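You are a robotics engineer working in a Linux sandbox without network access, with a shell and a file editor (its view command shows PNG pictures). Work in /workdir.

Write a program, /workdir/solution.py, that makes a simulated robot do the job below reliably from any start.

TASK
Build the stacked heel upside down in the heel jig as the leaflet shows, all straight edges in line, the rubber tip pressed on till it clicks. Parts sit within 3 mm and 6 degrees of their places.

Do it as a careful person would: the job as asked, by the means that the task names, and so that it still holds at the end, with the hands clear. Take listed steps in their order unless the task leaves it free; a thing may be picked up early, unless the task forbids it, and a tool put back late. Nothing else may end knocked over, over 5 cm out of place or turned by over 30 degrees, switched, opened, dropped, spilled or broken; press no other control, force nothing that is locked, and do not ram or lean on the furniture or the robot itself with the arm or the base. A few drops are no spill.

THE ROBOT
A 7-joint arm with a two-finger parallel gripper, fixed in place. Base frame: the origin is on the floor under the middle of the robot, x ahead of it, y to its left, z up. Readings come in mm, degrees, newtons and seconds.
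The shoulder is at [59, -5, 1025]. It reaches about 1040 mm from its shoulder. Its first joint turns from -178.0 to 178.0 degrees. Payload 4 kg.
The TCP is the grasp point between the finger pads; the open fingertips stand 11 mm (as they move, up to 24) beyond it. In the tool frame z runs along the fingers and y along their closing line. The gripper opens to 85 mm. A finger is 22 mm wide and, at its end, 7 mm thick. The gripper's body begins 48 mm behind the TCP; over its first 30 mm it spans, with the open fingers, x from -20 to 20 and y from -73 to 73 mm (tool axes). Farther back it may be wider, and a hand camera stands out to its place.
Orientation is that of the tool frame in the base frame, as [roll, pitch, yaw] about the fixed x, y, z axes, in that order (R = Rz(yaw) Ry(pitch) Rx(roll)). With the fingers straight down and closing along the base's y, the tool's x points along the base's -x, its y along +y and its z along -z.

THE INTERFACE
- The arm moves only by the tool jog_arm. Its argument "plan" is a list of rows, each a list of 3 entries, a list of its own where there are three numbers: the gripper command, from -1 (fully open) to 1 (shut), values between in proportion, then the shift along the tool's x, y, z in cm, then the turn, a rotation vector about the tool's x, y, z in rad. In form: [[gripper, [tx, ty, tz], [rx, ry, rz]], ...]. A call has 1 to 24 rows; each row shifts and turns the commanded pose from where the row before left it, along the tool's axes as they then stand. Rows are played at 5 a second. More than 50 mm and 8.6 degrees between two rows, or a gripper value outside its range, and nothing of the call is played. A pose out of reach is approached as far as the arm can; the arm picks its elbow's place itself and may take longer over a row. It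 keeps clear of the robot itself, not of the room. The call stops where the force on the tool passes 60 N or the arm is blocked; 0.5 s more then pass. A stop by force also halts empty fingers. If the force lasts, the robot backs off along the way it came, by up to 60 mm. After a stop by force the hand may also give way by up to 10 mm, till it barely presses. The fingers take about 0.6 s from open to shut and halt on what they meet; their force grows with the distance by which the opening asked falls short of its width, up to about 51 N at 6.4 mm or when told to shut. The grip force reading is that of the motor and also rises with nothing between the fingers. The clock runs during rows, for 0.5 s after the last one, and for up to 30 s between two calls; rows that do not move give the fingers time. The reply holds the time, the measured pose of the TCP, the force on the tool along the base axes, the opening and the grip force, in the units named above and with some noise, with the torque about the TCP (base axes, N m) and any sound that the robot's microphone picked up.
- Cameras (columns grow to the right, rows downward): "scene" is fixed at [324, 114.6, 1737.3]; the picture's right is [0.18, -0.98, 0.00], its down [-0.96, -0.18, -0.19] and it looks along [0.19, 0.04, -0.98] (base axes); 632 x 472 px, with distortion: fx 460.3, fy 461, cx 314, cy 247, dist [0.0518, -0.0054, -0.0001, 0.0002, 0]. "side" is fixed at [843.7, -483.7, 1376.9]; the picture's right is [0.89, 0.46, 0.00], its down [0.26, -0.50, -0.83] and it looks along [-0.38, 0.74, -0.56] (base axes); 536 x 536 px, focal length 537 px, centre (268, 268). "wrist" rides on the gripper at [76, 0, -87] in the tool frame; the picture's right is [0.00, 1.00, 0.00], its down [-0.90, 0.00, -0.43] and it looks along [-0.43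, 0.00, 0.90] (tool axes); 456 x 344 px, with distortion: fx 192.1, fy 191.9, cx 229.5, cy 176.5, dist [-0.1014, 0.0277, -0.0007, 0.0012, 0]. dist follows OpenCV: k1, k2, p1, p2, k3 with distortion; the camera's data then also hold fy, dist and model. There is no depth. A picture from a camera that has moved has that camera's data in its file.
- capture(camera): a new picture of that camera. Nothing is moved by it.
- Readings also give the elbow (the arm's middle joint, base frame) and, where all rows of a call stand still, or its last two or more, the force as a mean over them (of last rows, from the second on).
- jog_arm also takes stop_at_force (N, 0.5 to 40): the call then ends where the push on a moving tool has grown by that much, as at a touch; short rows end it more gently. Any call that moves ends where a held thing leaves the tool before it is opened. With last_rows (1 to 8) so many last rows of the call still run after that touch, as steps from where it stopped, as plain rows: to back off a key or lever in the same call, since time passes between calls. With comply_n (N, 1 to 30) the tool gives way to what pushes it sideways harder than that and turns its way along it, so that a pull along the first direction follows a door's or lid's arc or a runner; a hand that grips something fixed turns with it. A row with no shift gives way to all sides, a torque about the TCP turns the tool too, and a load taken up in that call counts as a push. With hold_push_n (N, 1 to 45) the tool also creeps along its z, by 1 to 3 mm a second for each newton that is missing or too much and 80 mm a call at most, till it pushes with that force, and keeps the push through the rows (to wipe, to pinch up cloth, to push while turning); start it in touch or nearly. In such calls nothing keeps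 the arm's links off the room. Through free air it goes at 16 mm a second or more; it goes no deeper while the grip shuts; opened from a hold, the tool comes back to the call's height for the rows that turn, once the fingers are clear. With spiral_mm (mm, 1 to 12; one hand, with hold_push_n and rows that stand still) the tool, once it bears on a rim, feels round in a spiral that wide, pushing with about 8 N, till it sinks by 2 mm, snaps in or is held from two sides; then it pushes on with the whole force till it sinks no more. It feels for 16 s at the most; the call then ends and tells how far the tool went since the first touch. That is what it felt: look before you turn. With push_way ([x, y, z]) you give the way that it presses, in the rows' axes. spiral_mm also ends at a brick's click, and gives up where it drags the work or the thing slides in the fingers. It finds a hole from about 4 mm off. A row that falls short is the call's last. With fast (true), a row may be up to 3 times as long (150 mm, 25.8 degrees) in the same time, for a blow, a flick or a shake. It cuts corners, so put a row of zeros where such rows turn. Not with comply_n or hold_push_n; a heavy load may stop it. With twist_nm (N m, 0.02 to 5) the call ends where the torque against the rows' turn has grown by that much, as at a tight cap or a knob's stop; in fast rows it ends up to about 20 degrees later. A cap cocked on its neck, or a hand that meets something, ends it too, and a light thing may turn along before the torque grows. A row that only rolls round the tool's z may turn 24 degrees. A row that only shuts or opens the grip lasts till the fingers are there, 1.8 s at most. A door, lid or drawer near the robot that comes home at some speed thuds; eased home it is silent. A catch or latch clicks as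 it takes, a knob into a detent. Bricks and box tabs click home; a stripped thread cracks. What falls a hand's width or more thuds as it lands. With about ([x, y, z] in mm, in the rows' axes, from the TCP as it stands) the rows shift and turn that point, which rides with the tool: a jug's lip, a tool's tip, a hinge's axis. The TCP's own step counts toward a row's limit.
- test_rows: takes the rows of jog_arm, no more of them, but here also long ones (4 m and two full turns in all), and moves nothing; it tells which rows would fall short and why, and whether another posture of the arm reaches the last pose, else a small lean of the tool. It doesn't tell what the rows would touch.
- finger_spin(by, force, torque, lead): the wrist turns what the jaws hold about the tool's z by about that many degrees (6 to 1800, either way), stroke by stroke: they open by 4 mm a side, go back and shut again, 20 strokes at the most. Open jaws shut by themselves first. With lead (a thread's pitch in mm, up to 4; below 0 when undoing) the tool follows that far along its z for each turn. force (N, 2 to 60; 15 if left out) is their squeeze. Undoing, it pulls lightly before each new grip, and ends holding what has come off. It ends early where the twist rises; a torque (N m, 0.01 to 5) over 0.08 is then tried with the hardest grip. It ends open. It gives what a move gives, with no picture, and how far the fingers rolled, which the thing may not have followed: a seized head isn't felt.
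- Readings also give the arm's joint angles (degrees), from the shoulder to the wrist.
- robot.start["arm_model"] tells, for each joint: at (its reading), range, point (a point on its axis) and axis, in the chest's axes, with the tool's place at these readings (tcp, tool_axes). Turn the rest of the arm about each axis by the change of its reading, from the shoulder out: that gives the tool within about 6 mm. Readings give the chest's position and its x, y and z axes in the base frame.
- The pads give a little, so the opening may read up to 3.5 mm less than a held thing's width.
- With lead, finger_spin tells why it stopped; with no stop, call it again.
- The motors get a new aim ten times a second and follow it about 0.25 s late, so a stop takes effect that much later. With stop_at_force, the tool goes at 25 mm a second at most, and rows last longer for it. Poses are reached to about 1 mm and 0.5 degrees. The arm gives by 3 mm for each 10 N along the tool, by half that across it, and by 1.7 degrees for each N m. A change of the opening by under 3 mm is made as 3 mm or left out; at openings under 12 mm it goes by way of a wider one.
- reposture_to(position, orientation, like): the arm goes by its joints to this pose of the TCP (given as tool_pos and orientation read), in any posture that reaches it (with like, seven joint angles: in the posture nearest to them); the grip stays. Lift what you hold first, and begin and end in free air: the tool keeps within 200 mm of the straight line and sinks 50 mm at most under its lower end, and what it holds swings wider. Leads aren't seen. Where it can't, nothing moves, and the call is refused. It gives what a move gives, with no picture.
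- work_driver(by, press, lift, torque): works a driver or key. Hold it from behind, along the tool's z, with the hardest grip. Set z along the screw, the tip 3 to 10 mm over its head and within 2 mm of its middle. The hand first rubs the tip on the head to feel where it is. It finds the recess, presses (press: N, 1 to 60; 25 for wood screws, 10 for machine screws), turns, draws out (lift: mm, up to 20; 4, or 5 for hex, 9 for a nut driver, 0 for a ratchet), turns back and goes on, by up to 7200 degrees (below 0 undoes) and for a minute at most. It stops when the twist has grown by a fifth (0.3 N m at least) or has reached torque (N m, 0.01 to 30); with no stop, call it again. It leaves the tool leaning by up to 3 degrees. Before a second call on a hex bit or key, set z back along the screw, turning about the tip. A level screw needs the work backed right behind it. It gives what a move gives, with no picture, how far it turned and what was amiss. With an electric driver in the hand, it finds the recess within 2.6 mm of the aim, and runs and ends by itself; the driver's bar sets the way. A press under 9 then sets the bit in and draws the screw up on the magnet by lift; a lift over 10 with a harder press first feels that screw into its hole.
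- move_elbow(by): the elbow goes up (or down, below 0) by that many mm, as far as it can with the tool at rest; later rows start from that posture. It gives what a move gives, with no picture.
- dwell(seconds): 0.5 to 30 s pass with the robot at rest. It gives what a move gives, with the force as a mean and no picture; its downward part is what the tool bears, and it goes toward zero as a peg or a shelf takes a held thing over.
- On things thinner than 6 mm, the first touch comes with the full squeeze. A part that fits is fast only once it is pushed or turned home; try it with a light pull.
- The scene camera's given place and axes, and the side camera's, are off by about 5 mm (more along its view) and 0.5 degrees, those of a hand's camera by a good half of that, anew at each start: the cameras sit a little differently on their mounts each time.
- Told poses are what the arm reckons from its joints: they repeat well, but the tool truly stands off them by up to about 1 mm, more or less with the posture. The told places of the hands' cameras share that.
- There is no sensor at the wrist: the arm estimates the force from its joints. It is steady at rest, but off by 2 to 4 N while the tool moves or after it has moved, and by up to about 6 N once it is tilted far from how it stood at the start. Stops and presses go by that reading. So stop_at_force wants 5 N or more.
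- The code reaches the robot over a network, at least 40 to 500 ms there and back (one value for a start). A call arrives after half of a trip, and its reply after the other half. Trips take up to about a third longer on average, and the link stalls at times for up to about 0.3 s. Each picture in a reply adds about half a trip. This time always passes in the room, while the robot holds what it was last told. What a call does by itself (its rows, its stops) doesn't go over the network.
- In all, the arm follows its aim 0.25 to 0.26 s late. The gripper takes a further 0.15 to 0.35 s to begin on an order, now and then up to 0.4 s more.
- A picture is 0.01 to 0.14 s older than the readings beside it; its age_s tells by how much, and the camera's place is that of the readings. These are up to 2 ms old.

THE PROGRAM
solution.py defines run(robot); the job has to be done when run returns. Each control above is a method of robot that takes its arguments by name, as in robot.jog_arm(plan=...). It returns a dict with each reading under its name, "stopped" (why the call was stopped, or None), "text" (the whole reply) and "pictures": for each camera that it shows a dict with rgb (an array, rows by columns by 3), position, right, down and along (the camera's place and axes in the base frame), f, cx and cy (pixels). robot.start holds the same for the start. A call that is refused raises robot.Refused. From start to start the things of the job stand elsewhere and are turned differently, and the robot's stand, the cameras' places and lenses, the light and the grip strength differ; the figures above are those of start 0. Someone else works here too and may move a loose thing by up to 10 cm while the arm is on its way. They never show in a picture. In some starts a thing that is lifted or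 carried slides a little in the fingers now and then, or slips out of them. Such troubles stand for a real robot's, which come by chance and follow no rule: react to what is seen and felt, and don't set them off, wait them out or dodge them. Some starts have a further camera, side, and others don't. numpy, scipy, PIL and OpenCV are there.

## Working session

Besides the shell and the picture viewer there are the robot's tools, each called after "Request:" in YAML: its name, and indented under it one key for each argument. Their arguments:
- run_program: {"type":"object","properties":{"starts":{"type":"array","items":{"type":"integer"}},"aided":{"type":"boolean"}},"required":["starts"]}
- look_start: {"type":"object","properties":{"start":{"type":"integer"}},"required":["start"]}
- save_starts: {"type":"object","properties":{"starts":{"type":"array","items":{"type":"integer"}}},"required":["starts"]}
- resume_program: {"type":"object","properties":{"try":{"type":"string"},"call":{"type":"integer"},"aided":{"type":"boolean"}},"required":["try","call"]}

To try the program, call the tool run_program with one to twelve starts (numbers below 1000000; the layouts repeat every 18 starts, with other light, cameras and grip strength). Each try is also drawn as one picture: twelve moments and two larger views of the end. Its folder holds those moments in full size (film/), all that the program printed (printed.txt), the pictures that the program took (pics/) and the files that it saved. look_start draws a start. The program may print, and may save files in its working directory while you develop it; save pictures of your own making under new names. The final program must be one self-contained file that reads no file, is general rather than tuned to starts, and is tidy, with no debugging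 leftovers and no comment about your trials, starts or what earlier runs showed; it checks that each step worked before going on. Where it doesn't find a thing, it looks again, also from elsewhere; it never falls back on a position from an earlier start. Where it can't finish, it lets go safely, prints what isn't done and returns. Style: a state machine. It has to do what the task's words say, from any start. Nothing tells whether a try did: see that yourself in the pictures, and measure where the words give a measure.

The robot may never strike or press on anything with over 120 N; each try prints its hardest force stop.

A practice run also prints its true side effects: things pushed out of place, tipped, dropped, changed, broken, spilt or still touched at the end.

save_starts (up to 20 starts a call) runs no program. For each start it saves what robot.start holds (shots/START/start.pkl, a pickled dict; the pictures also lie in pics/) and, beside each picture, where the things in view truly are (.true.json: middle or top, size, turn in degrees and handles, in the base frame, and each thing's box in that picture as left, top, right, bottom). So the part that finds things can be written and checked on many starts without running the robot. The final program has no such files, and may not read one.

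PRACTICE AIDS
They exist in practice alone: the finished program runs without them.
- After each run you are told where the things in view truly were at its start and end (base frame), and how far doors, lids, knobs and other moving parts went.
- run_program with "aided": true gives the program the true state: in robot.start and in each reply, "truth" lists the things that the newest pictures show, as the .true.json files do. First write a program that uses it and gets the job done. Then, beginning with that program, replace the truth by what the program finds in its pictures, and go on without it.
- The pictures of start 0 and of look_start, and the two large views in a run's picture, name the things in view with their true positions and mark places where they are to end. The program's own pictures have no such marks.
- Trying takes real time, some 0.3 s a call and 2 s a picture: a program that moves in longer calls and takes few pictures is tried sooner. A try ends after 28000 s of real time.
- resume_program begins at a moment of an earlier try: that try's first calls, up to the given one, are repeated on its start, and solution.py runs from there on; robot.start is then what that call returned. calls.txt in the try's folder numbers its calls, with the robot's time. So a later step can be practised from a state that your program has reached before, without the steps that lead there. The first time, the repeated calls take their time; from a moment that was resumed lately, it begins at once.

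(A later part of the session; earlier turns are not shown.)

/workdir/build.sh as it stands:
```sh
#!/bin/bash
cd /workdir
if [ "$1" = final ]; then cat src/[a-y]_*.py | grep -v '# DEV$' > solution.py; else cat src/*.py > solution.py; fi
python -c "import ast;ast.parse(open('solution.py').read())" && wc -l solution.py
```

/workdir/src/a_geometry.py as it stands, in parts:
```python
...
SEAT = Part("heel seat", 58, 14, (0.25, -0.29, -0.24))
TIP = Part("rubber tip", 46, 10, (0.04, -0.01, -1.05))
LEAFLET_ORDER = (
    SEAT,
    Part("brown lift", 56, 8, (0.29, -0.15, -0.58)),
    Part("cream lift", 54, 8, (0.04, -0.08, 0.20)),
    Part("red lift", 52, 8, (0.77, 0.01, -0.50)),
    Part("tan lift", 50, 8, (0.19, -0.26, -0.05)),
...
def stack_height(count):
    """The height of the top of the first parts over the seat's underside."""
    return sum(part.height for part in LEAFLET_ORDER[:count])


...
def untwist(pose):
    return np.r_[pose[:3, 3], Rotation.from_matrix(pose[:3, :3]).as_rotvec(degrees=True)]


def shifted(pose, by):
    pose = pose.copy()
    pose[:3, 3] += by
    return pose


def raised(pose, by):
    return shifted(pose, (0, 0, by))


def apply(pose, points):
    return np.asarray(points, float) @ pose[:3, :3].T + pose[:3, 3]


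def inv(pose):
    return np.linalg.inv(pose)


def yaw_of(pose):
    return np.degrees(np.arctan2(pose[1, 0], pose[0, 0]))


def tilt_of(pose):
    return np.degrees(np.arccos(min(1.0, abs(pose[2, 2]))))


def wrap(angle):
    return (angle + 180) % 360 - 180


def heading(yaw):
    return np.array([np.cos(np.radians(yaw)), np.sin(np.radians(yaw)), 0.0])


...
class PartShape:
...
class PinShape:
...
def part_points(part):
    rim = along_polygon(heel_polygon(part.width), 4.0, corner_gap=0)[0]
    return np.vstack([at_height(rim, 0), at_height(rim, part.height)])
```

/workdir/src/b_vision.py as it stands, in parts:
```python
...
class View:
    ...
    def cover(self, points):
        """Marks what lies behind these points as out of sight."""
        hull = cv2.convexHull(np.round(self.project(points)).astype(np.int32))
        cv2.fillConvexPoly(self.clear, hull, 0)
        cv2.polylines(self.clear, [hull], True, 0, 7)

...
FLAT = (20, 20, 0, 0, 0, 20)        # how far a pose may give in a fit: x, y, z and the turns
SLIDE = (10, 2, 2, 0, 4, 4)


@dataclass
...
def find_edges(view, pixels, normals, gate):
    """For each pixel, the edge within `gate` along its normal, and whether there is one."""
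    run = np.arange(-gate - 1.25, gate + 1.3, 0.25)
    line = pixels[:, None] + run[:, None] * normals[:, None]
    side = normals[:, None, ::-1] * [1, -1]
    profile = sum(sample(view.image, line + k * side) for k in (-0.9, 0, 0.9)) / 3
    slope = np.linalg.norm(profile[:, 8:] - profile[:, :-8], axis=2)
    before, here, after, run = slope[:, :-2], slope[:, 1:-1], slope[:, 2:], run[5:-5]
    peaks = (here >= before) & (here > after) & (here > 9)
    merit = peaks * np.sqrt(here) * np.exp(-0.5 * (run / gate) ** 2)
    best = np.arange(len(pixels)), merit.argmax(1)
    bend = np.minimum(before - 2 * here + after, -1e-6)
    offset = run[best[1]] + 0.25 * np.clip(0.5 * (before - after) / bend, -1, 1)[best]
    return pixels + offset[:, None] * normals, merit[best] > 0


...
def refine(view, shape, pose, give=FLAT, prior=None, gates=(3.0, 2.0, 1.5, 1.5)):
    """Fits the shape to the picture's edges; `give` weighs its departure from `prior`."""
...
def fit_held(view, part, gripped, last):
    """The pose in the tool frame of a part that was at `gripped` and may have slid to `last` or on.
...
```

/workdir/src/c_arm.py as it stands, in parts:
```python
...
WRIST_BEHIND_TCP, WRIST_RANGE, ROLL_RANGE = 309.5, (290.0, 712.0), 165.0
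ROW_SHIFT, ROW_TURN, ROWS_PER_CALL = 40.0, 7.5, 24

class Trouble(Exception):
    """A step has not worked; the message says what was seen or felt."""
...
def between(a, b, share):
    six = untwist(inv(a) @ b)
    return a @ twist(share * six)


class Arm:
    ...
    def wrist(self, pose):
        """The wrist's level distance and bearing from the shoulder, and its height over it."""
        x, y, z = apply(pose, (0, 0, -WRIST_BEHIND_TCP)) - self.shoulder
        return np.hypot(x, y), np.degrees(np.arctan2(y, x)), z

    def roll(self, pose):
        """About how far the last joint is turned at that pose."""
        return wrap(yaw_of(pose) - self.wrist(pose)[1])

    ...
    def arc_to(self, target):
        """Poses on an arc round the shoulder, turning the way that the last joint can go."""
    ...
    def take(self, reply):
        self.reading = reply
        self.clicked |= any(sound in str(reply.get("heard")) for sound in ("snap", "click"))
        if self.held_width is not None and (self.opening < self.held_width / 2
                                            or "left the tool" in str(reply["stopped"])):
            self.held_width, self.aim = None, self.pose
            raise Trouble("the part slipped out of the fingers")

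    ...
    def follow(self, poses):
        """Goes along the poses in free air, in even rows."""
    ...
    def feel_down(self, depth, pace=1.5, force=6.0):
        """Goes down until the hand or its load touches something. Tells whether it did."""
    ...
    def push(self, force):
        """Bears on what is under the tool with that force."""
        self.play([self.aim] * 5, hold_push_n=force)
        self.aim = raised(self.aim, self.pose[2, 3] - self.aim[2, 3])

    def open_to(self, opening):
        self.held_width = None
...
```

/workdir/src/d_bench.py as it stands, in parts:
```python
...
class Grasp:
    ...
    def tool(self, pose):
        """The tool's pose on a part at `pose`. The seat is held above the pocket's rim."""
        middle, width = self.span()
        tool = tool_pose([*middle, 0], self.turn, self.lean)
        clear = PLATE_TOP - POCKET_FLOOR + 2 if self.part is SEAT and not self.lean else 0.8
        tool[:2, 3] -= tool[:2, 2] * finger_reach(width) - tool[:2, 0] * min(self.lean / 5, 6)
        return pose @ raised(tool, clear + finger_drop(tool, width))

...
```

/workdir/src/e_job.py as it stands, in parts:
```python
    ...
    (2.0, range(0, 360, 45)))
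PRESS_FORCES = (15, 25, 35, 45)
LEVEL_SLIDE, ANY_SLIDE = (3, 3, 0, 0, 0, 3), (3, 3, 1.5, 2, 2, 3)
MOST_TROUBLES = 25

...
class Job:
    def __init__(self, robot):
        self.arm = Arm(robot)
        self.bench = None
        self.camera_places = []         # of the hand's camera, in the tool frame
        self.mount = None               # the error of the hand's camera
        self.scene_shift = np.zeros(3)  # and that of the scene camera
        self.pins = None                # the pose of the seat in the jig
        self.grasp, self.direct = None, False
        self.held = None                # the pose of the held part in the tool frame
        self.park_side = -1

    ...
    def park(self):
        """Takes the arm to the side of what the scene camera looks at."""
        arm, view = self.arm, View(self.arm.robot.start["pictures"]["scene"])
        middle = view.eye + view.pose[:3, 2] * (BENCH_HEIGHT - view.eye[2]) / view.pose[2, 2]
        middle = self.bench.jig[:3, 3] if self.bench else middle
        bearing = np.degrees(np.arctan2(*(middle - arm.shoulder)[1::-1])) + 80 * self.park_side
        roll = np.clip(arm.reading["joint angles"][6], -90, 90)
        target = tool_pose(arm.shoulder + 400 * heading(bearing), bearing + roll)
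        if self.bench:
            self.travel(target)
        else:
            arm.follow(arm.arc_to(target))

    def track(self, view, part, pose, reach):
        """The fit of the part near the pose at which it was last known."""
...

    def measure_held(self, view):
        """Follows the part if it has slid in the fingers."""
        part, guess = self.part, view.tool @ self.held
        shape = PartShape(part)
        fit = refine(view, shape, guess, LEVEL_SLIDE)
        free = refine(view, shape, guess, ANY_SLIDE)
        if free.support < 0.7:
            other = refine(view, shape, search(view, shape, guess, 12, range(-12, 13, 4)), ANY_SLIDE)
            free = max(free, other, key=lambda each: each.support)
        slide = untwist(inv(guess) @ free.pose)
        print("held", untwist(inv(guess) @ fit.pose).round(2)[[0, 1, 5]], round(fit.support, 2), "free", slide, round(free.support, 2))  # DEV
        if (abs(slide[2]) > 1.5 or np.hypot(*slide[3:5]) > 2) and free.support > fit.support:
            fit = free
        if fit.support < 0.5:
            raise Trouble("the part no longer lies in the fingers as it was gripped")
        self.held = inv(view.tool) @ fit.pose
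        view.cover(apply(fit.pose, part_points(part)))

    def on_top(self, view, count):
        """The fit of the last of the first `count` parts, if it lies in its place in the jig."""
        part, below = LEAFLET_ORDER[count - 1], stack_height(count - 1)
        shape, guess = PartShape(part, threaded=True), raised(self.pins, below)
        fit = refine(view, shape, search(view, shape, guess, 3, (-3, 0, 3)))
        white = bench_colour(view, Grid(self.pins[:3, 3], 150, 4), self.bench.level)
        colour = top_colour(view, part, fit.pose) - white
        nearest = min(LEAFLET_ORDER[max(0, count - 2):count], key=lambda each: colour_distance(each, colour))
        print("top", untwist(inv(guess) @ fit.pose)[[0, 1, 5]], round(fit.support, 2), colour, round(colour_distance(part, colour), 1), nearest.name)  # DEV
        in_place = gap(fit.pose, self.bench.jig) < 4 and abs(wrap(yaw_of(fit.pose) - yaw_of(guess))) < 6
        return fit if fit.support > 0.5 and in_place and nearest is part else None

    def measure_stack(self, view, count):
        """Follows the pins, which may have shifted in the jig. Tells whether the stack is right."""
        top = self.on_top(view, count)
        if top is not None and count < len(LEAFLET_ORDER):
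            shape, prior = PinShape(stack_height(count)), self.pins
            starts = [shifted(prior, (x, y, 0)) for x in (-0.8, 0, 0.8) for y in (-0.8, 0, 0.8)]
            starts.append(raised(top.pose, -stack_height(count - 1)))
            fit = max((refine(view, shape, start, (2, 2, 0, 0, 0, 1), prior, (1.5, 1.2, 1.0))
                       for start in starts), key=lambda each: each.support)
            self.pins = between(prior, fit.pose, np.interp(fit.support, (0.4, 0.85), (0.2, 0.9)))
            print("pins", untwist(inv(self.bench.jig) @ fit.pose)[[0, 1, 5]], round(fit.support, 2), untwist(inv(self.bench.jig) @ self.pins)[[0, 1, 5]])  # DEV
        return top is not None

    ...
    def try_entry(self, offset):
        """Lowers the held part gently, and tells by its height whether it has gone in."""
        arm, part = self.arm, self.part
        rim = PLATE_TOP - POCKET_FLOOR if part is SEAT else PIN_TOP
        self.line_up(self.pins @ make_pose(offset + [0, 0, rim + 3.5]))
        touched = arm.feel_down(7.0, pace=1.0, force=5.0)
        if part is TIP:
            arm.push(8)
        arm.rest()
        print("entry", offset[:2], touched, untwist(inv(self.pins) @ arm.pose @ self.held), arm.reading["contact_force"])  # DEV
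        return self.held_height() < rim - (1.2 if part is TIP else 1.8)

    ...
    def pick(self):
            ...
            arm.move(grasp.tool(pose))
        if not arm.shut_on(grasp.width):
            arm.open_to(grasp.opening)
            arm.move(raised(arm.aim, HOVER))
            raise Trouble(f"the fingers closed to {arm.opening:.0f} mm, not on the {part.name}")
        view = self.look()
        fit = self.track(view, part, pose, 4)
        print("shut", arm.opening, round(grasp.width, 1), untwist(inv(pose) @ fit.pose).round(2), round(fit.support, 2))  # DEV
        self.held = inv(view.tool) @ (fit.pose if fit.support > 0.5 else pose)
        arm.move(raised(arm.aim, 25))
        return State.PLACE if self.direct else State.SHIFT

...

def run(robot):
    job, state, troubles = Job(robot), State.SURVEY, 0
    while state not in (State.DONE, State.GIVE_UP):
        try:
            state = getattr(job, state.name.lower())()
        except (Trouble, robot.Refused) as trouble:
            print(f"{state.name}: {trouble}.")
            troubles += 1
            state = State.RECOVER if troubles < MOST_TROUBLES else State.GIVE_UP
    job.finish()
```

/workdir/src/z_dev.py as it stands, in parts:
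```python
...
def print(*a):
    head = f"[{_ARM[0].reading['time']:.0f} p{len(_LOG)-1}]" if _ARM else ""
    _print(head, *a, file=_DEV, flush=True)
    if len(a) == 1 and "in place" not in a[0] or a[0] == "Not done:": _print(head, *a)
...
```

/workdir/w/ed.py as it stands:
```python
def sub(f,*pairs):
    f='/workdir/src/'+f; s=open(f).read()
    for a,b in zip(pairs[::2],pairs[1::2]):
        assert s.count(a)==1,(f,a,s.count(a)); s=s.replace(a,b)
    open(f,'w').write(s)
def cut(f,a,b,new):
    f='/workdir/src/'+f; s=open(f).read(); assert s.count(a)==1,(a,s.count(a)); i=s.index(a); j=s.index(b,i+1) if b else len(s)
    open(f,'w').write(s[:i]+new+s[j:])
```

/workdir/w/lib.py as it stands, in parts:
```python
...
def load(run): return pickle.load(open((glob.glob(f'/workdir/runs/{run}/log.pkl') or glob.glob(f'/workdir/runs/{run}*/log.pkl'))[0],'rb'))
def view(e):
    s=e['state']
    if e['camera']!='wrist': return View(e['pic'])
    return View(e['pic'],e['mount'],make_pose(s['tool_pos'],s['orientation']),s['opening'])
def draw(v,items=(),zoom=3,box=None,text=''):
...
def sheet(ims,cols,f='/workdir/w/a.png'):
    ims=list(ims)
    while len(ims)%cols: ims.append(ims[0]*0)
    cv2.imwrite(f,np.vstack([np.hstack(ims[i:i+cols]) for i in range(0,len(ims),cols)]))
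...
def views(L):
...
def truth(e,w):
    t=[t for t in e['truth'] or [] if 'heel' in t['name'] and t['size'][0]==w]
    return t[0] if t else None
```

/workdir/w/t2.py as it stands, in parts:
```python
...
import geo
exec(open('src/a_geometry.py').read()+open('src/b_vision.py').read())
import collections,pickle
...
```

```bash
cd /workdir && cat > w/x.py <<'EOF'
exec(open('w/ed.py').read())
cut('e_job.py','    def measure_held(self','    def on_top','''    def measure_held(self, view):
        """Follows the part if it has slid in the fingers."""
        fit = fit_held(view, self.part, self.gripped, self.held)
        print("held", untwist(inv(self.gripped) @ fit.pose), round(fit.support, 2))  # DEV
        if fit.support < 0.5:
            raise Trouble("the part no longer lies in the fingers as it was gripped")
        self.held = fit.pose
        view.cover(apply(view.tool @ fit.pose, part_points(self.part)))

''')
sub('e_job.py','LEVEL_SLIDE, ANY_SLIDE = (3, 3, 0, 0, 0, 3), (3, 3, 1.5, 2, 2, 3)\n','',
'''        self.held = None                # the pose of the held part in the tool frame
''','''        self.held = None                # the pose of the held part in the tool frame,
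        self.gripped = None             # and what it was when the fingers shut
''','''        self.held = inv(view.tool) @ (fit.pose if fit.support > 0.5 else pose)
''','''        self.held = self.gripped = inv(view.tool) @ (fit.pose if fit.support > 0.7 else pose)
''','''            shape, prior = PinShape(stack_height(count)), self.pins
''','''            bias = PIN_BIAS * heading(yaw_of(view.tool))
            shape, prior = PinShape(stack_height(count)), shifted(self.pins, bias)
''','''            self.pins = between(prior, fit.pose, np.interp(fit.support, (0.4, 0.85), (0.2, 0.9)))
''','''            trust = np.interp(fit.support, (0.4, 0.85), (0.2, 0.9))
            self.pins = shifted(between(prior, fit.pose, trust), -bias)
''','''PRESS_FORCES =''','''PIN_BIAS = 0.5                  # the lit flanks of the pins draw their fit toward the camera
PRESS_FORCES =''','''            arm.follow(arm.arc_to(target))
''','''            arm.follow(arm.arc_to(target))
        arm.raise_elbow()
''','''        touched = arm.feel_down(7.0, pace=1.0, force=5.0)
        if part is TIP:
            arm.push(8)
''','''        touched = arm.feel_down(7.5, pace=1.0, force=5.0)
        if part is TIP:
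            arm.push(10)
''','(1.2 if part is TIP else 1.8)','(1.4 if part is TIP else 2.2)')
sub('c_arm.py','''        self.aim = raised(self.aim, self.pose[2, 3] - self.aim[2, 3])

''','''        self.aim = raised(self.aim, self.pose[2, 3] - self.aim[2, 3] - ARM_GIVE * force)

    def raise_elbow(self):
        """Changes to the posture with the elbow up, from which the whole bench is in reach."""
        _, upper_arm, swing, *_ = self.reading["joint angles"]
        if upper_arm < 0 or abs(swing) > 35:
            pose = self.pose
            like = [self.wrist(pose)[1], 20, 0, 90, 0, 70, self.roll(pose)]
            self.take(self.robot.reposture_to(
                position=list(self.reading["tool_pos"]), like=[float(angle) for angle in like],
                orientation=list(self.reading["orientation"])))
            print("repostured", self.reading["joint angles"], self.reading["tool_pos"])  # DEV
            self.aim = self.pose

''','''ROW_SHIFT, ROW_TURN''','''ARM_GIVE = 0.3                      # mm for each newton along the tool
ROW_SHIFT, ROW_TURN''')
sub('z_dev.py','''def run(robot):
    try:
''','''_N = [0]
_recover = Job.recover
def _new_recover(self):
    robot, self.arm.robot = self.arm.robot, None
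    reading, self.arm.reading = self.arm.reading, None
    _N[0] += 1
    if _N[0] < 4 and self.bench and self.to_build:
        d = dict(self.__dict__, arm=dict(self.arm.__dict__), grasp=None, time=reading['time'], bench=dict(self.bench.__dict__, grid=self.bench.grid.corner + 480, built=len(self.bench.built), loose={p.width: q for p, q in self.bench.loose.items()}))
        pickle.dump(d, open(f"job{_N[0]}.pkl", "wb"))
    self.arm.robot, self.arm.reading = robot, reading
    return _recover(self)
Job.recover = _new_recover
def run(robot):
    try:
''')
EOF
python w/x.py && ./build.sh
```

```text
1470 solution.py
```

Request:
run_program:
  starts: [2,3,4,6,7,8,9,10]
  aided: true

```text
start 2: the program ran to its end; ended at 421 s after 300 calls; force stops 0; side effects: none; picture: runs/016_start2/film.png
truly, at the start (base frame, mm): heel seat middle [387.0, 451.0, 769.0], turned -159.0 degrees; heel lift middle [462.0, 238.0, 744.0], turned -140.0 degrees; heel lift middle [469.0, 530.0, 744.0], turned -12.0 degrees; heel lift middle [644.0, 189.0, 744.0], turned 174.0 degrees; heel lift middle [386.0, 318.0, 744.0], turned 161.0 degrees; heel lift middle [560.0, 126.0, 744.0], turned 127.0 degrees; rubber heel tip middle [711.0, 66.0, 745.0], turned -115.0 degrees; letter t type middle [240.0, 552.0, 752.0], turned -35.0 degrees; letter s type middle [283.0, 594.0, 752.0], turned -40.0 degrees; letter r type middle [325.0, 636.0, 752.0], turned 131.0 degrees; letter a type middle [198.0, 594.0, 752.0], turned 135.0 degrees; letter u type middle [240.0, 636.0, 752.0], turned -130.0 degrees
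truly, at the end (base frame, mm): heel seat middle [550.0, 366.0, 781.0], turned -45.0 degrees; heel lift middle [549.0, 366.0, 770.0], turned -45.0 degrees; heel lift middle [548.0, 365.0, 778.0], turned -45.0 degrees; heel lift middle [547.0, 363.0, 786.0], turned -45.0 degrees; heel lift middle [546.0, 363.0, 794.0], turned -45.0 degrees; heel lift middle [546.0, 362.0, 802.0], turned -45.0 degrees; rubber heel tip middle [545.0, 362.0, 812.0], turned -45.0 degrees
[383 p50] PRESS: the arm did not get where it was sent.
[411 p54] The rubber tip is pressed on.
[420 p54] The heel is built.

start 3: the program ran to its end; ended at 479 s after 312 calls; force stops 0; side effects: none; picture: runs/016_start3/film.png
truly, at the start (base frame, mm): heel seat middle [392.0, 396.0, 769.0], turned -102.0 degrees; heel lift middle [576.0, 329.0, 744.0], turned 132.0 degrees; heel lift middle [215.0, 354.0, 744.0], turned 48.0 degrees; heel lift middle [428.0, 129.0, 744.0], turned -94.0 degrees; heel lift middle [376.0, 262.0, 744.0], turned -59.0 degrees; heel lift middle [542.0, 138.0, 744.0], turned -30.0 degrees; rubber heel tip middle [701.0, 56.0, 745.0], turned -48.0 degrees; letter t type middle [205.0, 445.0, 752.0], turned -35.0 degrees; letter s type middle [247.0, 488.0, 752.0], turned -40.0 degrees; letter r type middle [290.0, 530.0, 752.0], turned 131.0 degrees; letter a type middle [163.0, 488.0, 752.0], turned 135.0 degrees; letter u type middle [205.0, 530.0, 752.0], turned -130.0 degrees; letter e type middle [247.0, 573.0, 752.0], turned 45.0 degrees; thumb nut middle [304.0, 601.0, 747.0], turned -135.0 degrees; leaflet middle [677.0, 493.0, 873.0], turned -45.0 degrees
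truly, at the end (base frame, mm): heel seat middle [513.0, 258.0, 781.0], turned -45.0 degrees; heel lift middle [512.0, 257.0, 770.0], turned -45.0 degrees; heel lift middle [510.0, 257.0, 778.0], turned -45.0 degrees; heel lift middle [510.0, 256.0, 786.0], turned -45.0 degrees; heel lift middle [509.0, 255.0, 794.0], turned -46.0 degrees; heel lift middle [509.0, 254.0, 802.0], turned -45.0 degrees; rubber heel tip middle [508.0, 254.0, 812.0], turned -45.0 degrees
[370 p46] PICK: the rubber tip is no longer between the fingers.
[397 p49] PICK: the rubber tip is no longer between the fingers.
[471 p57] The rubber tip is pressed on.
[479 p57] The heel is built.

start 4: the program ran to its end; ended at 546 s after 369 calls; force stops 0; side effects: none; picture: runs/016_start4/film.png
truly, at the start (base frame, mm): heel seat middle [512.0, 155.0, 769.0], turned -42.0 degrees; heel lift middle [632.0, 365.0, 744.0], turned 47.0 degrees; heel lift middle [394.0, 350.0, 744.0], turned 29.0 degrees; heel lift middle [743.0, 21.0, 744.0], turned 164.0 degrees; heel lift middle [482.0, 251.0, 744.0], turned -106.0 degrees; heel lift middle [737.0, 251.0, 744.0], turned 137.0 degrees; rubber heel tip middle [835.0, 204.0, 745.0], turned 26.0 degrees
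truly, at the end (base frame, mm): heel seat middle [585.0, 260.0, 781.0], turned -45.0 degrees; heel lift middle [584.0, 259.0, 770.0], turned -45.0 degrees; heel lift middle [584.0, 259.0, 778.0], turned -45.0 degrees; heel lift middle [583.0, 258.0, 786.0], turned -45.0 degrees; heel lift middle [582.0, 257.0, 794.0], turned -45.0 degrees; heel lift middle [582.0, 256.0, 802.0], turned -45.0 degrees; rubber heel tip middle [581.0, 255.0, 812.0], turned -45.0 degrees
[434 p54] PLACE: the part slipped out of the fingers.
[504 p61] PRESS: the arm did not get where it was sent.
[538 p65] The rubber tip is pressed on.
[546 p65] The heel is built.

start 6: the program ran to its end; ended at 636 s after 438 calls; force stops 0; side effects: none; picture: runs/016_start6/film.png
truly, at the start (base frame, mm): heel seat middle [426.0, 173.0, 769.0], turned 125.0 degrees; heel lift middle [744.0, 149.0, 744.0], turned -172.0 degrees; heel lift middle [527.0, 361.0, 744.0], turned -160.0 degrees; heel lift middle [585.0, 133.0, 744.0], turned -29.0 degrees; heel lift middle [288.0, 396.0, 744.0], turned 168.0 degrees; heel lift middle [413.0, 416.0, 744.0], turned 6.0 degrees; rubber heel tip middle [619.0, 272.0, 745.0], turned 134.0 degrees; letter t type middle [205.0, 446.0, 752.0], turned -35.0 degrees; letter s type middle [247.0, 488.0, 752.0], turned -40.0 degrees; letter r type middle [290.0, 530.0, 752.0], turned 131.0 degrees; letter a type middle [163.0, 488.0, 752.0], turned 135.0 degrees; letter u type middle [205.0, 530.0, 752.0], turned -130.0 degrees; leaflet middle [674.0, 444.0, 873.0], turned -45.0 degrees; letter e type middle [247.0, 573.0, 752.0], turned 45.0 degrees
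truly, at the end (base frame, mm): heel seat middle [514.0, 259.0, 781.0], turned -45.0 degrees; heel lift middle [514.0, 259.0, 770.0], turned -45.0 degrees; heel lift middle [513.0, 258.0, 778.0], turned -45.0 degrees; heel lift middle [512.0, 257.0, 786.0], turned -45.0 degrees; heel lift middle [511.0, 257.0, 794.0], turned -45.0 degrees; heel lift middle [511.0, 256.0, 802.0], turned -45.0 degrees; rubber heel tip middle [509.0, 255.0, 812.0], turned -45.0 degrees
[82 p10] PLACE: the part slipped out of the fingers.
[391 p49] PLACE: the part slipped out of the fingers.
[478 p59] PLACE: the part slipped out of the fingers.
[629 p77] The rubber tip is pressed on.
[636 p77] The heel is built.

start 7: the program ran to its end; ended at 410 s after 280 calls; force stops 0; side effects: none; picture: runs/016_start7/film.png
truly, at the start (base frame, mm): heel seat middle [586.0, 308.0, 769.0], turned -4.0 degrees; heel lift middle [460.0, 292.0, 744.0], turned -52.0 degrees; heel lift middle [445.0, 154.0, 744.0], turned -42.0 degrees; heel lift middle [723.0, 9.0, 744.0], turned -30.0 degrees; heel lift middle [426.0, 457.0, 744.0], turned 126.0 degrees; heel lift middle [595.0, -27.0, 744.0], turned 160.0 degrees; rubber heel tip middle [621.0, 91.0, 745.0], turned -15.0 degrees
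truly, at the end (base frame, mm): heel seat middle [548.0, 223.0, 781.0], turned -45.0 degrees; heel lift middle [547.0, 222.0, 770.0], turned -45.0 degrees; heel lift middle [547.0, 222.0, 778.0], turned -45.0 degrees; heel lift middle [546.0, 221.0, 786.0], turned -45.0 degrees; heel lift middle [546.0, 221.0, 794.0], turned -45.0 degrees; heel lift middle [545.0, 220.0, 802.0], turned -48.0 degrees; rubber heel tip middle [544.0, 219.0, 812.0], turned -45.0 degrees
[402 p51] The rubber tip is pressed on.
[410 p51] The heel is built.

start 8: the program ran to its end; ended at 385 s after 296 calls; force stops 0; side effects: none; picture: runs/016_start8/film.png
truly, at the start (base frame, mm): heel seat middle [411.0, 305.0, 769.0], turned 8.0 degrees; heel lift middle [627.0, 343.0, 744.0], turned -149.0 degrees; heel lift middle [463.0, 496.0, 744.0], turned -134.0 degrees; heel lift middle [715.0, 215.0, 744.0], turned 118.0 degrees; heel lift middle [348.0, 239.0, 744.0], turned -41.0 degrees; heel lift middle [552.0, 91.0, 744.0], turned -126.0 degrees; rubber heel tip middle [676.0, 35.0, 745.0], turned -139.0 degrees
truly, at the end (base frame, mm): heel seat middle [585.0, 260.0, 781.0], turned -45.0 degrees; heel lift middle [585.0, 259.0, 770.0], turned -45.0 degrees; heel lift middle [583.0, 258.0, 778.0], turned -45.0 degrees; heel lift middle [583.0, 258.0, 786.0], turned -45.0 degrees; heel lift middle [582.0, 257.0, 794.0], turned -45.0 degrees; heel lift middle [581.0, 256.0, 802.0], turned -45.0 degrees; rubber heel tip middle [581.0, 255.0, 812.0], turned -45.0 degrees
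[348 p50] PRESS: the arm did not get where it was sent.
[376 p54] The rubber tip is pressed on.
[385 p54] The heel is built.

start 9: the program ran to its end; ended at 470 s after 324 calls; force stops 0; side effects: none; picture: runs/016_start9/film.png
truly, at the start (base frame, mm): heel seat middle [155.0, 442.0, 769.0], turned -145.0 degrees; heel lift middle [174.0, 326.0, 744.0], turned 85.0 degrees; heel lift middle [472.0, 415.0, 744.0], turned -41.0 degrees; heel lift middle [293.0, 131.0, 744.0], turned -129.0 degrees; heel lift middle [410.0, 140.0, 744.0], turned -115.0 degrees; heel lift middle [681.0, 148.0, 744.0], turned 7.0 degrees; rubber heel tip middle [526.0, 231.0, 745.0], turned -26.0 degrees
truly, at the end (base frame, mm): heel seat middle [408.0, 295.0, 781.0], turned -45.0 degrees; heel lift middle [408.0, 295.0, 770.0], turned -45.0 degrees; heel lift middle [407.0, 294.0, 778.0], turned -45.0 degrees; heel lift middle [406.0, 293.0, 786.0], turned -45.0 degrees; heel lift middle [405.0, 293.0, 794.0], turned -45.0 degrees; heel lift middle [405.0, 292.0, 802.0], turned -45.0 degrees; rubber heel tip middle [404.0, 291.0, 812.0], turned -45.0 degrees
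[463 p57] The rubber tip is pressed on.
[470 p57] The heel is built.

start 10: the program ran to its end; ended at 112 s after 71 calls; force stops 0; side effects: none; picture: runs/016_start10/film.png
truly, at the start (base frame, mm): heel seat middle [346.0, 353.0, 769.0], turned 142.0 degrees; heel lift middle [544.0, 501.0, 744.0], turned -102.0 degrees; heel lift middle [592.0, 428.0, 744.0], turned -37.0 degrees; heel lift middle [675.0, 374.0, 744.0], turned 27.0 degrees; heel lift middle [245.0, 477.0, 744.0], turned 47.0 degrees; heel lift middle [559.0, 201.0, 744.0], turned -133.0 degrees; rubber heel tip middle [778.0, 178.0, 745.0], turned 172.0 degrees
truly, at the end (base frame, mm): heel seat middle [549.0, 365.0, 785.0], turned -46.0 degrees; heel lift middle [544.0, 501.0, 744.0], turned -102.0 degrees; heel lift middle [592.0, 428.0, 744.0], turned -37.0 degrees; heel lift middle [675.0, 374.0, 744.0], turned 27.0 degrees; heel lift middle [245.0, 477.0, 744.0], turned 47.0 degrees; heel lift middle [559.0, 201.0, 744.0], turned -133.0 degrees; rubber heel tip middle [778.0, 178.0, 745.0], turned 172.0 degrees
[82 p12] PLACE: the part no longer lies in the fingers as it was gripped.
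[83 p12] RECOVER: the part slipped out of the fingers.
[103 p14] SEARCH: the heel seat is not in sight.
[110 p14] SURVEY: it found no way there; nothing moved.
[110 p14] SURVEY: it found no way there; nothing moved.
[111 p14] SURVEY: it found no way there; nothing moved.
[112 p14] While clearing away: it found no way there; nothing moved.
[112 p14] Not done: heel seat, brown lift, cream lift, red lift, tan lift, blue lift, rubber tip
```

```bash
cd /workdir; cut -c1-230 runs/016_start10/dev.txt | tail -22; echo; grep -E "press|PRESS|heard" runs/016_start{2,4,8}/dev.txt | cut -c1-170 | head -14; grep -h repost runs/016_*/dev.txt; for s in 2 3 4 6 7 8 9; do echo $s $(grep entry runs/016_start$s/dev.txt | sed -E 's/.*(True|False) \[ *([-0-9.]+) +([-0-9.]+) +([-0-9.]+).*/(\2,\3,\4)/'); done
```

```text
[30 p4] jig [545.8 359.2 738.9] -45.18 0.95
[35 p5] jig [545.4 362.9 737.2] -45.46 0.89
[38 p6] jig [542.9 362.8 737.2] -45.16 0.91
[42 p7] jig [546.3 362.9 738.3] -45.17 0.93
[49 p7] mount [-1.94  0.26 -0.93 -0.55  0.1  -0.18] [544.43 360.94 739.64] -44.98
[56 p8] grasp 0 0 12 True
[63 p8] ground True 0.17
[65 p9] pre [-0.26  0.6   0.06 -0.2  -0.2   0.6 ]
[69 p10] shut 60.1 60.0 [-0.05 -0.09  0.    0.    0.    0.14] 0.74
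[78 p11] held [-0.25  0.08 -0.01  0.   -0.34  0.63] 0.78
[78 p11] jig [ 0.03  0.    0.    0.    0.   -0.06] 0.8
[82 p12] held [ 5.49 10.19  0.12  0.   -0.73  1.35] 0.45
[82 p12] PLACE: the part no longer lies in the fingers as it was gripped.
[82 p12]    ! {'stopped in row 2': 'the held thing left the tool; the commanded pose is now the measured one'} [548.8, 364.3, 852.2] 9.7 [38.4, 50.4, 4.0, 64.3, -3.4, 65.5, -79.5]
[83 p12] RECOVER: the part slipped out of the fingers.
[103 p14] top [ 0.56  3.2  -1.7 ] 0.43 [ 0.29 -0.35 -0.4 ] 1.0 heel seat
[103 p14] SEARCH: the heel seat is not in sight.
[110 p14] SURVEY: it found no way there; nothing moved.
[110 p14] SURVEY: it found no way there; nothing moved.
[111 p14] SURVEY: it found no way there; nothing moved.
[112 p14] While clearing away: it found no way there; nothing moved.
[112 p14] Not done: heel seat, brown lift, cream lift, red lift, tan lift, blue lift, rubber tip

runs/016_start2/dev.txt:[376 p50] press 15 1.5 [-5.0, -3.6, 15.1] False
runs/016_start2/dev.txt:[378 p50] press 25 1.28 [-4.5, -4.7, 23.5] False
runs/016_start2/dev.txt:[378 p50]    ! {'heard': 'snap'} [546.2, 362.6, 840.6] 0.0 [31.8, 51.6, -10.3, 65.4, 9.1, 63.9, 1.6]
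runs/016_start2/dev.txt:[380 p50] press 35 0.22 [-9.4, -8.5, 35.4] True
runs/016_start2/dev.txt:[383 p50] PRESS: the arm did not get where it was sent.
runs/016_start2/dev.txt:[408 p53] press 15 0.2 [-5.3, -3.6, 15.3] True
runs/016_start2/dev.txt:[411 p54] The rubber tip is pressed on.
runs/016_start4/dev.txt:[502 p61] press 15 1.5 [-1.6, -3.3, 15.9] False
runs/016_start4/dev.txt:[502 p61]    ! {'heard': 'snap'} [582.1, 255.3, 840.4] 0.0 [12.9, 50.7, -26.5, 72.3, 23.2, 62.2, 2.2]
runs/016_start4/dev.txt:[504 p61] press 25 0.2 [-3.8, -3.9, 24.1] True
runs/016_start4/dev.txt:[504 p61] PRESS: the arm did not get where it was sent.
runs/016_start4/dev.txt:[534 p64] press 15 0.4 [-3.5, -3.2, 15.0] True
runs/016_start4/dev.txt:[538 p65] The rubber tip is pressed on.
runs/016_start8/dev.txt:[346 p50] press 15 1.4 [-1.8, -3.5, 14.8] False
[8 p-1] repostured [-51.9, 14.1, -5.6, 94.3, 0.8, 71.6, 89.5] [333.3, -291.1, 1024.8]
[420 p54] repostured [-46.3, 14.2, -3.0, 94.7, 0.4, 71.4, -79.8] [349.2, -274.5, 1021.9]
[8 p-1] repostured [-51.2, 14.1, -6.0, 94.2, 1.6, 71.7, 88.8] [336.5, -289.3, 1025.7]
[7 p-1] repostured [-39.5, 14.1, -3.5, 94.2, 0.4, 71.7, 89.8] [382.9, -236.0, 1024.7]
[12 p-1] repostured [-58.0, 14.1, -3.8, 94.4, 1.2, 71.5, 88.9] [289.5, -327.7, 1024.3]
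[8 p-1] repostured [-60.9, 13.9, -2.3, 94.4, 0.4, 71.6, 89.2] [267.1, -341.4, 1024.9]
[385 p54] repostured [-56.6, 14.2, -3.4, 94.5, 1.0, 71.4, -72.8] [295.7, -322.7, 1022.5]
[8 p-1] repostured [-34.1, 14.3, -4.6, 93.9, 1.3, 72.2, 89.0] [404.2, -202.4, 1025.0]
2 (-0.61,-0.56,1.03) (-0.32,-0.46,54.23) (-0.78,-0.08,54.38) (-0.07,-0.25,54.34) (-0.11,-0.28,54.17) (-0.09,0.23,54.88) (0.26,0.59,55.67)
3 (0.29,0.13,1.35) (0.61,-0.28,54.6) (0.58,-0.05,53.99) (-0.07,0.39,53.97) (0.96,0.13,54.) (0.3,-0.36,54.46) (0.45,0.98,55.23)
4 (-0.37,0.75,1.37) (-0.19,0.28,54.61) (-0.51,0.26,53.93) (-0.65,0.46,53.9) (-0.43,0.41,57.37) (0.14,0.29,54.67) (-0.32,0.23,54.7) (0.34,0.18,54.47)
6 (0.14,-0.05,3.29) (-0.05,0.12,3.55) (-0.34,-0.2,3.85) (-0.03,0.42,3.37) (-0.33,-0.84,3.57) (0.75,-0.23,3.45) (-0.12,1.09,3.46) (-1.11,-0.18,1.63) (-0.74,0.31,54.36) (-0.59,-0.2,53.38) (-0.35,-0.04,54.05) (-0.34,-0.,54.39) (-0.38,0.14,57.19) (-1.09,0.09,57.48) (-0.53,0.03,57.18) (-0.36,-0.07,54.28) (-0.61,0.13,55.15)
7 (-0.3,-0.16,0.93) (-0.,-0.63,54.41) (-0.14,-0.3,54.13) (-0.17,-0.24,54.21) (0.12,-0.24,53.6) (0.01,-0.49,53.95) (0.33,0.16,55.59)
8 (0.35,0.16,1.85) (0.22,0.7,53.78) (0.36,0.03,54.55) (-0.08,-0.39,54.34) (0.69,0.07,54.47) (0.1,0.35,54.52) (0.43,0.85,55.53)
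9 (-0.84,-0.21,1.19) (-0.1,-0.09,54.43) (0.33,0.03,53.98) (0.22,0.17,57.39) (0.43,0.17,54.7) (-0.32,-0.15,53.24) (-0.37,-0.54,54.35) (-0.27,0.81,55.78)
```

```bash
cd /workdir && cat > w/a.py <<'EOF'
exec(open('w/lib.py').read())
ims=[]
L=load('016_start10');V=views(L)
for i in (10,11,12,14):
    v=V(i); print(i,L[i]['tag'],truth(L[i],58),L[i]['state']['tool_pos'],L[i]['state']['opening'])
    ims.append(draw(v,[(PartShape(SEAT),v.tool@L[i]['held'])] if L[i]['held'] is not None else [],2,(110,60,350,300),str(i)))
L=load('016_start3');V=views(L)
for i in (45,46,49,52):
    v=V(i); p=L[i]['loose'].get(46); print(i,L[i]['tag'],truth(L[i],46), p is not None and apply(p,TIP.middle))
    ims.append(draw(v,[(PartShape(TIP),p)] if p is not None else [],2,(110,60,350,300),str(i)))
sheet(ims,4)
EOF
python w/a.py
```

```text
10 pick {'name': 'heel seat', 'centre': [346.0, 353.0, 769.0], 'size': [58.0, 60.0, 58.0], 'yaw': 142.0, 'tilt': 0, 'foot_top_z': [740.0, 799.0]} [345.7, 353.5, 766.2] 60.1
11 place {'name': 'heel seat', 'centre': [506.0, 407.0, 855.0], 'size': [58.0, 60.0, 58.0], 'yaw': -44.0, 'tilt': 1, 'foot_top_z': [826.0, 885.0]} [506.3, 407.5, 850.1] 60.1
12 line_up {'name': 'heel seat', 'centre': [553.0, 369.0, 786.0], 'size': [58.0, 60.0, 58.0], 'yaw': -45.0, 'tilt': 9, 'foot_top_z': [752.0, 819.0]} [542.2, 356.4, 792.6] 32.8
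14 search {'name': 'heel seat', 'centre': [549.0, 365.0, 785.0], 'size': [58.0, 60.0, 58.0], 'yaw': -46.0, 'tilt': 8, 'foot_top_z': [752.0, 818.0]} [576.5, 410.9, 842.9] 85.3
45 locate {'name': 'rubber heel tip', 'centre': [701.0, 56.0, 745.0], 'size': [46.0, 48.0, 10.0], 'yaw': -48.0, 'tilt': 0, 'foot_top_z': [740.0, 750.0]} [700.1   56.89 739.66]
46 pick {'name': 'rubber heel tip', 'centre': [701.0, 56.0, 745.0], 'size': [46.0, 48.0, 10.0], 'yaw': -48.0, 'tilt': 0, 'foot_top_z': [740.0, 750.0]} [700.45  56.33 739.66]
49 pick {'name': 'rubber heel tip', 'centre': [701.0, 56.0, 745.0], 'size': [46.0, 48.0, 10.0], 'yaw': -48.0, 'tilt': 0, 'foot_top_z': [740.0, 750.0]} [700.63  56.53 739.66]
52 pick {'name': 'rubber heel tip', 'centre': [701.0, 56.0, 745.0], 'size': [46.0, 48.0, 10.0], 'yaw': -48.0, 'tilt': 0, 'foot_top_z': [740.0, 750.0]} [700.46  56.41 739.66]
```

View /workdir/w/a.png

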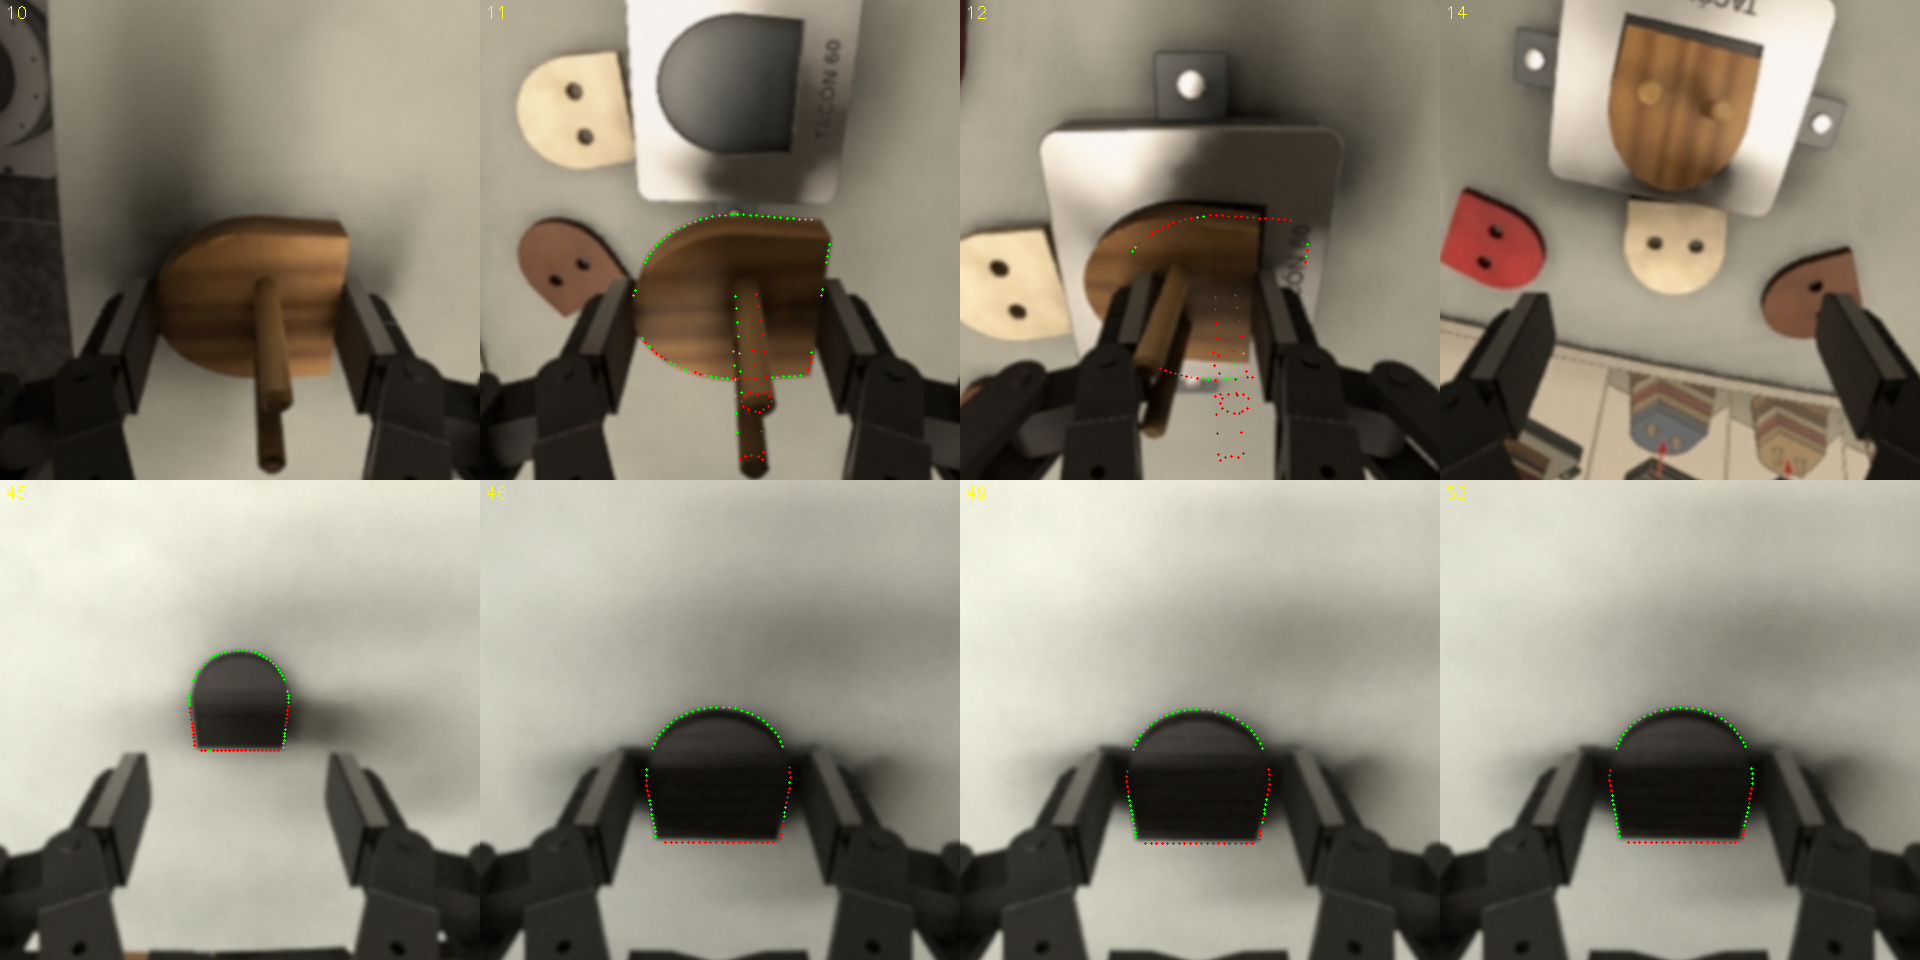

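```bash
cd /workdir && grep -h "left the tool" runs/01[56]_*/dev.txt | sed -E 's/\{.*\}//' | cut -c1-70; cat > w/a.py <<'EOF'
exec(open('w/lib.py').read())
runs=['016_start%d'%s for s in (2,3,4,6,7,8,9)]+['015_start0']
for run in runs:
    L=load(run); V=views(L); res={}
    for i,e in enumerate(L):
        if e['tag']=='locate' and e['loose'] and e['built']<7:
            p=LEAFLET_ORDER[e['built']]; q=L[i+1]['loose'].get(p.width)
            if q is None or p.width not in (56,54,48,46): continue
            for g in (1,1.6,2.2):
                v=V(i); raw=np.asarray(e['pic']['rgb'],np.float32)
                v.image=cv2.GaussianBlur(255*(raw/255)**g,(0,0),.6)
                f=refine(v,PartShape(p),q,(9,9,9,0,0,9)); f2=refine(v,PartShape(p),q)
                res.setdefault(g,{})[p.width]=((f.pose[2,3]-e['level']),f2.support)
    print(run,' | '.join(f"g{g}: "+' '.join(f"{d[w][0]:5.1f}/{d[w][1]:.2f}" for w in d) for g,d in res.items()))
EOF
python w/a.py
```

```text
[107 p13]    !  [463.4, 463.8, 790.7] 48.0 [32.8, 61.3, -37.5, 64.8, 3
[82 p12]    !  [548.8, 364.3, 852.2] 9.7 [38.4, 50.4, 4.0, 64.3, -3.4,
[432 p54]    !  [593.6, 175.7, 844.9] 0.0 [0.9, 49.7, -33.7, 76.8, 28.
[80 p10]    !  [444.6, 211.8, 809.3] 7.2 [16.6, 37.4, -17.6, 105.8, 16
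[388 p49]    !  [344.7, 374.8, 843.2] 34.8 [36.2, 38.3, -25.6, 97.3, 2
[477 p59]    !  [445.8, 334.9, 843.4] 9.6 [30.2, 40.8, -17.4, 89.2, 14
016_start2 g1:   0.4/0.97  -0.5/0.94  -0.2/0.94  -1.6/0.96 | g1.6:   0.7/0.97  -0.6/0.94   0.3/0.91  -1.0/0.96 | g2.2:   0.9/0.97  -0.7/0.94   0.6/0.90  -0.5/0.92
016_start3 g1:  -1.1/0.94  -0.4/0.81  -0.1/0.94  -3.0/0.70 | g1.6:  -0.3/0.94  -0.7/0.88   0.9/0.93  -1.6/0.92 | g2.2:   0.3/0.81  -1.1/0.87   1.9/0.93  -0.5/0.84
016_start4 g1:  -1.0/0.96  -0.5/0.86  -0.1/0.95  -2.8/0.87 | g1.6:  -0.1/0.93  -0.7/0.89   0.8/0.90  -1.2/0.96 | g2.2:   0.7/0.84  -1.1/0.89   1.6/0.85   0.1/0.96
016_start6 g1:  -0.4/0.94   0.2/0.95   0.4/0.96  -2.2/0.96 | g1.6:  -0.0/0.93   0.3/0.95   0.8/0.96  -1.7/0.93 | g2.2:   0.2/0.83   0.2/0.94   1.2/0.91  -1.3/0.88
016_start7 g1:   0.6/0.97  -0.0/0.91   1.0/0.95  -1.9/0.96 | g1.6:   0.8/0.95  -0.2/0.91   1.3/0.95  -1.1/0.96 | g2.2:   1.2/0.90  -0.3/0.87   1.8/0.90  -0.5/0.96
016_start8 g1:  -0.5/0.94  -1.6/0.87   1.1/0.95  -2.4/0.96 | g1.6:   0.1/0.94  -1.6/0.86   1.5/0.95  -1.4/0.96 | g2.2:   0.6/0.86  -1.8/0.86   1.8/0.93  -0.4/0.96
016_start9 g1:  -0.5/0.96  -0.9/0.85  -0.6/0.96  -2.9/0.77 | g1.6:   0.2/0.93  -1.0/0.85   0.3/0.90  -1.3/0.96 | g2.2:   0.8/0.87  -1.3/0.84   1.3/0.76   0.1/0.95
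015_start0 g1:   0.2/0.95   0.3/0.92   1.4/0.92  -2.1/0.94 | g1.6:   0.7/0.92   0.1/0.92   1.7/0.93  -1.4/0.96 | g2.2:   1.0/0.83  -0.2/0.92   1.9/0.95  -0.7/0.96
```

```bash
cd /workdir && cat > w/x.py <<'EOF'
exec(open('w/ed.py').read())
sub('b_vision.py','''    slope = np.linalg.norm(profile[:, 8:]''','''    level = np.maximum(profile.mean(1, keepdims=True), 1)
    profile = level / GAMMA * (np.maximum(profile, 0) / level) ** GAMMA
    slope = np.linalg.norm(profile[:, 8:]''','''SLIDE = (10, 2, 2, 0, 4, 4)
''','''SLIDE = (10, 2, 2, 0, 4, 4)
GAMMA = 1.7                         # undone at edges, or blur would make dark things look smaller
''')
EOF
python w/x.py; cat > w/t5.py <<'EOF'
exec(open('w/lib.py').read())
GAMMA=float(sys.argv[1])
runs=['016_start%d'%s for s in (2,3,4,6,7,8,9)]+['015_start0','015_start14']
AL=[];AP=[]
for run in runs:
    L=load(run); V=views(L)
    H={};P={};last=None; cnt={}
    for i,e in enumerate(L[:-1]):
        if e['camera']!='wrist' or e['built']>6: continue
        p=LEAFLET_ORDER[e['built']]
        cnt[p,e['tag']]=cnt.get((p,e['tag']),0)+1
        if cnt[p,e['tag']]>3 and e['tag']!='pick': continue
        if e['tag']=='pick' and L[i+1]['held'] is not None and L[i+1]['tag']=='place':
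            v=V(i); f=refine(v,PartShape(p),v.tool@L[i+1]['held']); g=last=inv(v.tool)@f.pose if f.support>.7 else L[i+1]['held']
        if e['tag'] in('line_up','place'):
            v=V(i); f=fit_held(v,p,g,last); last=f.pose; t=truth(e,p.width)
            pose=v.tool@last
            if t and e['tag']=='line_up': H.setdefault(p.width,[]).append([*((apply(pose,p.middle+[0,0,29 if p is SEAT else p.height/2])-t['centre'])@v.tool[:3,:3]),wrap(yaw_of(pose)-t['yaw']),tilt_of(pose@inv(last)@g)-t['tilt']*0,f.support])
            v.cover(apply(pose,part_points(p)))
        elif e['tag']=='verify': v=V(i)
        else: continue
        n=e['built']+(e['tag']=='verify'); s=truth(e,58)
        if e['tag']=='place' and 0<n<7 and s:
            prior=shifted(e['pins'],.5*heading(yaw_of(v.tool))); sh=PinShape(stack_height(n))
            f=max((refine(v,sh,shifted(prior,(x,y,0)),(2,2,0,0,0,1),prior,(1.5,1.2,1.)) for x in(-.8,0,.8) for y in(-.8,0,.8)),key=lambda f:f.support)
            P.setdefault(58-2*n,[]).append([*((apply(f.pose,SEAT.middle+[0,0,29])-s['centre'])@v.tool[:3,:3])[:2],f.support])
    AL.append([[*(np.mean(P[w],0)[:2]-np.mean(H[w],0)[:2]),np.mean(P[w],0)[2],np.mean(H[w],0)[5],np.mean(H[w],0)[3]] for w in (56,54,52,50,48,46)])
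AL=np.array(AL); print(GAMMA,'pins-held x,y, pin support, held support, yaw err'); print(np.c_[AL.mean(0),AL.std(0)[:,[0,1,4]],AL.min(0)[:,2:4]]); print(AL.mean((0,1)),AL.std((0,1)))
EOF
(python w/t5.py 1.0 > w/o1 &  python w/t5.py 1.7 > w/o2; wait); cat w/o1 w/o2
```

```text
1.0 pins-held x,y, pin support, held support, yaw err
[[ 0.73 -0.15  0.65  0.86 -0.09  0.28  0.49  0.18  0.56  0.78]
 [ 0.57 -0.28  0.75  0.93 -0.08  0.4   0.36  0.22  0.62  0.88]
 [ 0.08 -0.27  0.68  0.93 -0.16  0.75  0.68  0.16  0.56  0.9 ]
 [ 0.58 -0.01  0.76  0.92  0.04  0.69  0.48  0.28  0.67  0.88]
 [ 0.8  -0.36  0.81  0.91  0.06  0.62  0.43  0.27  0.74  0.88]
 [ 0.77 -0.1   0.87  0.86 -0.06  0.62  0.38  0.43  0.81  0.75]]
[ 0.59 -0.2   0.75  0.9  -0.05] [0.63 0.5  0.09 0.05 0.28]
1.7 pins-held x,y, pin support, held support, yaw err
[[ 0.7  -0.36  0.64  0.84 -0.07  0.39  0.46  0.17  0.56  0.77]
 [ 0.74 -0.28  0.83  0.93 -0.1   0.29  0.32  0.22  0.74  0.88]
 [-0.01 -0.29  0.67  0.92 -0.16  0.65  0.62  0.13  0.52  0.89]
 [ 0.64 -0.03  0.83  0.93  0.1   0.71  0.48  0.3   0.67  0.9 ]
 [ 0.8  -0.37  0.78  0.92  0.15  0.63  0.44  0.28  0.7   0.88]
 [ 0.88 -0.07  0.88  0.84 -0.    0.62  0.38  0.47  0.85  0.75]]
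[ 0.62 -0.23  0.77  0.89 -0.01] [0.64 0.48 0.11 0.05 0.3 ]
```

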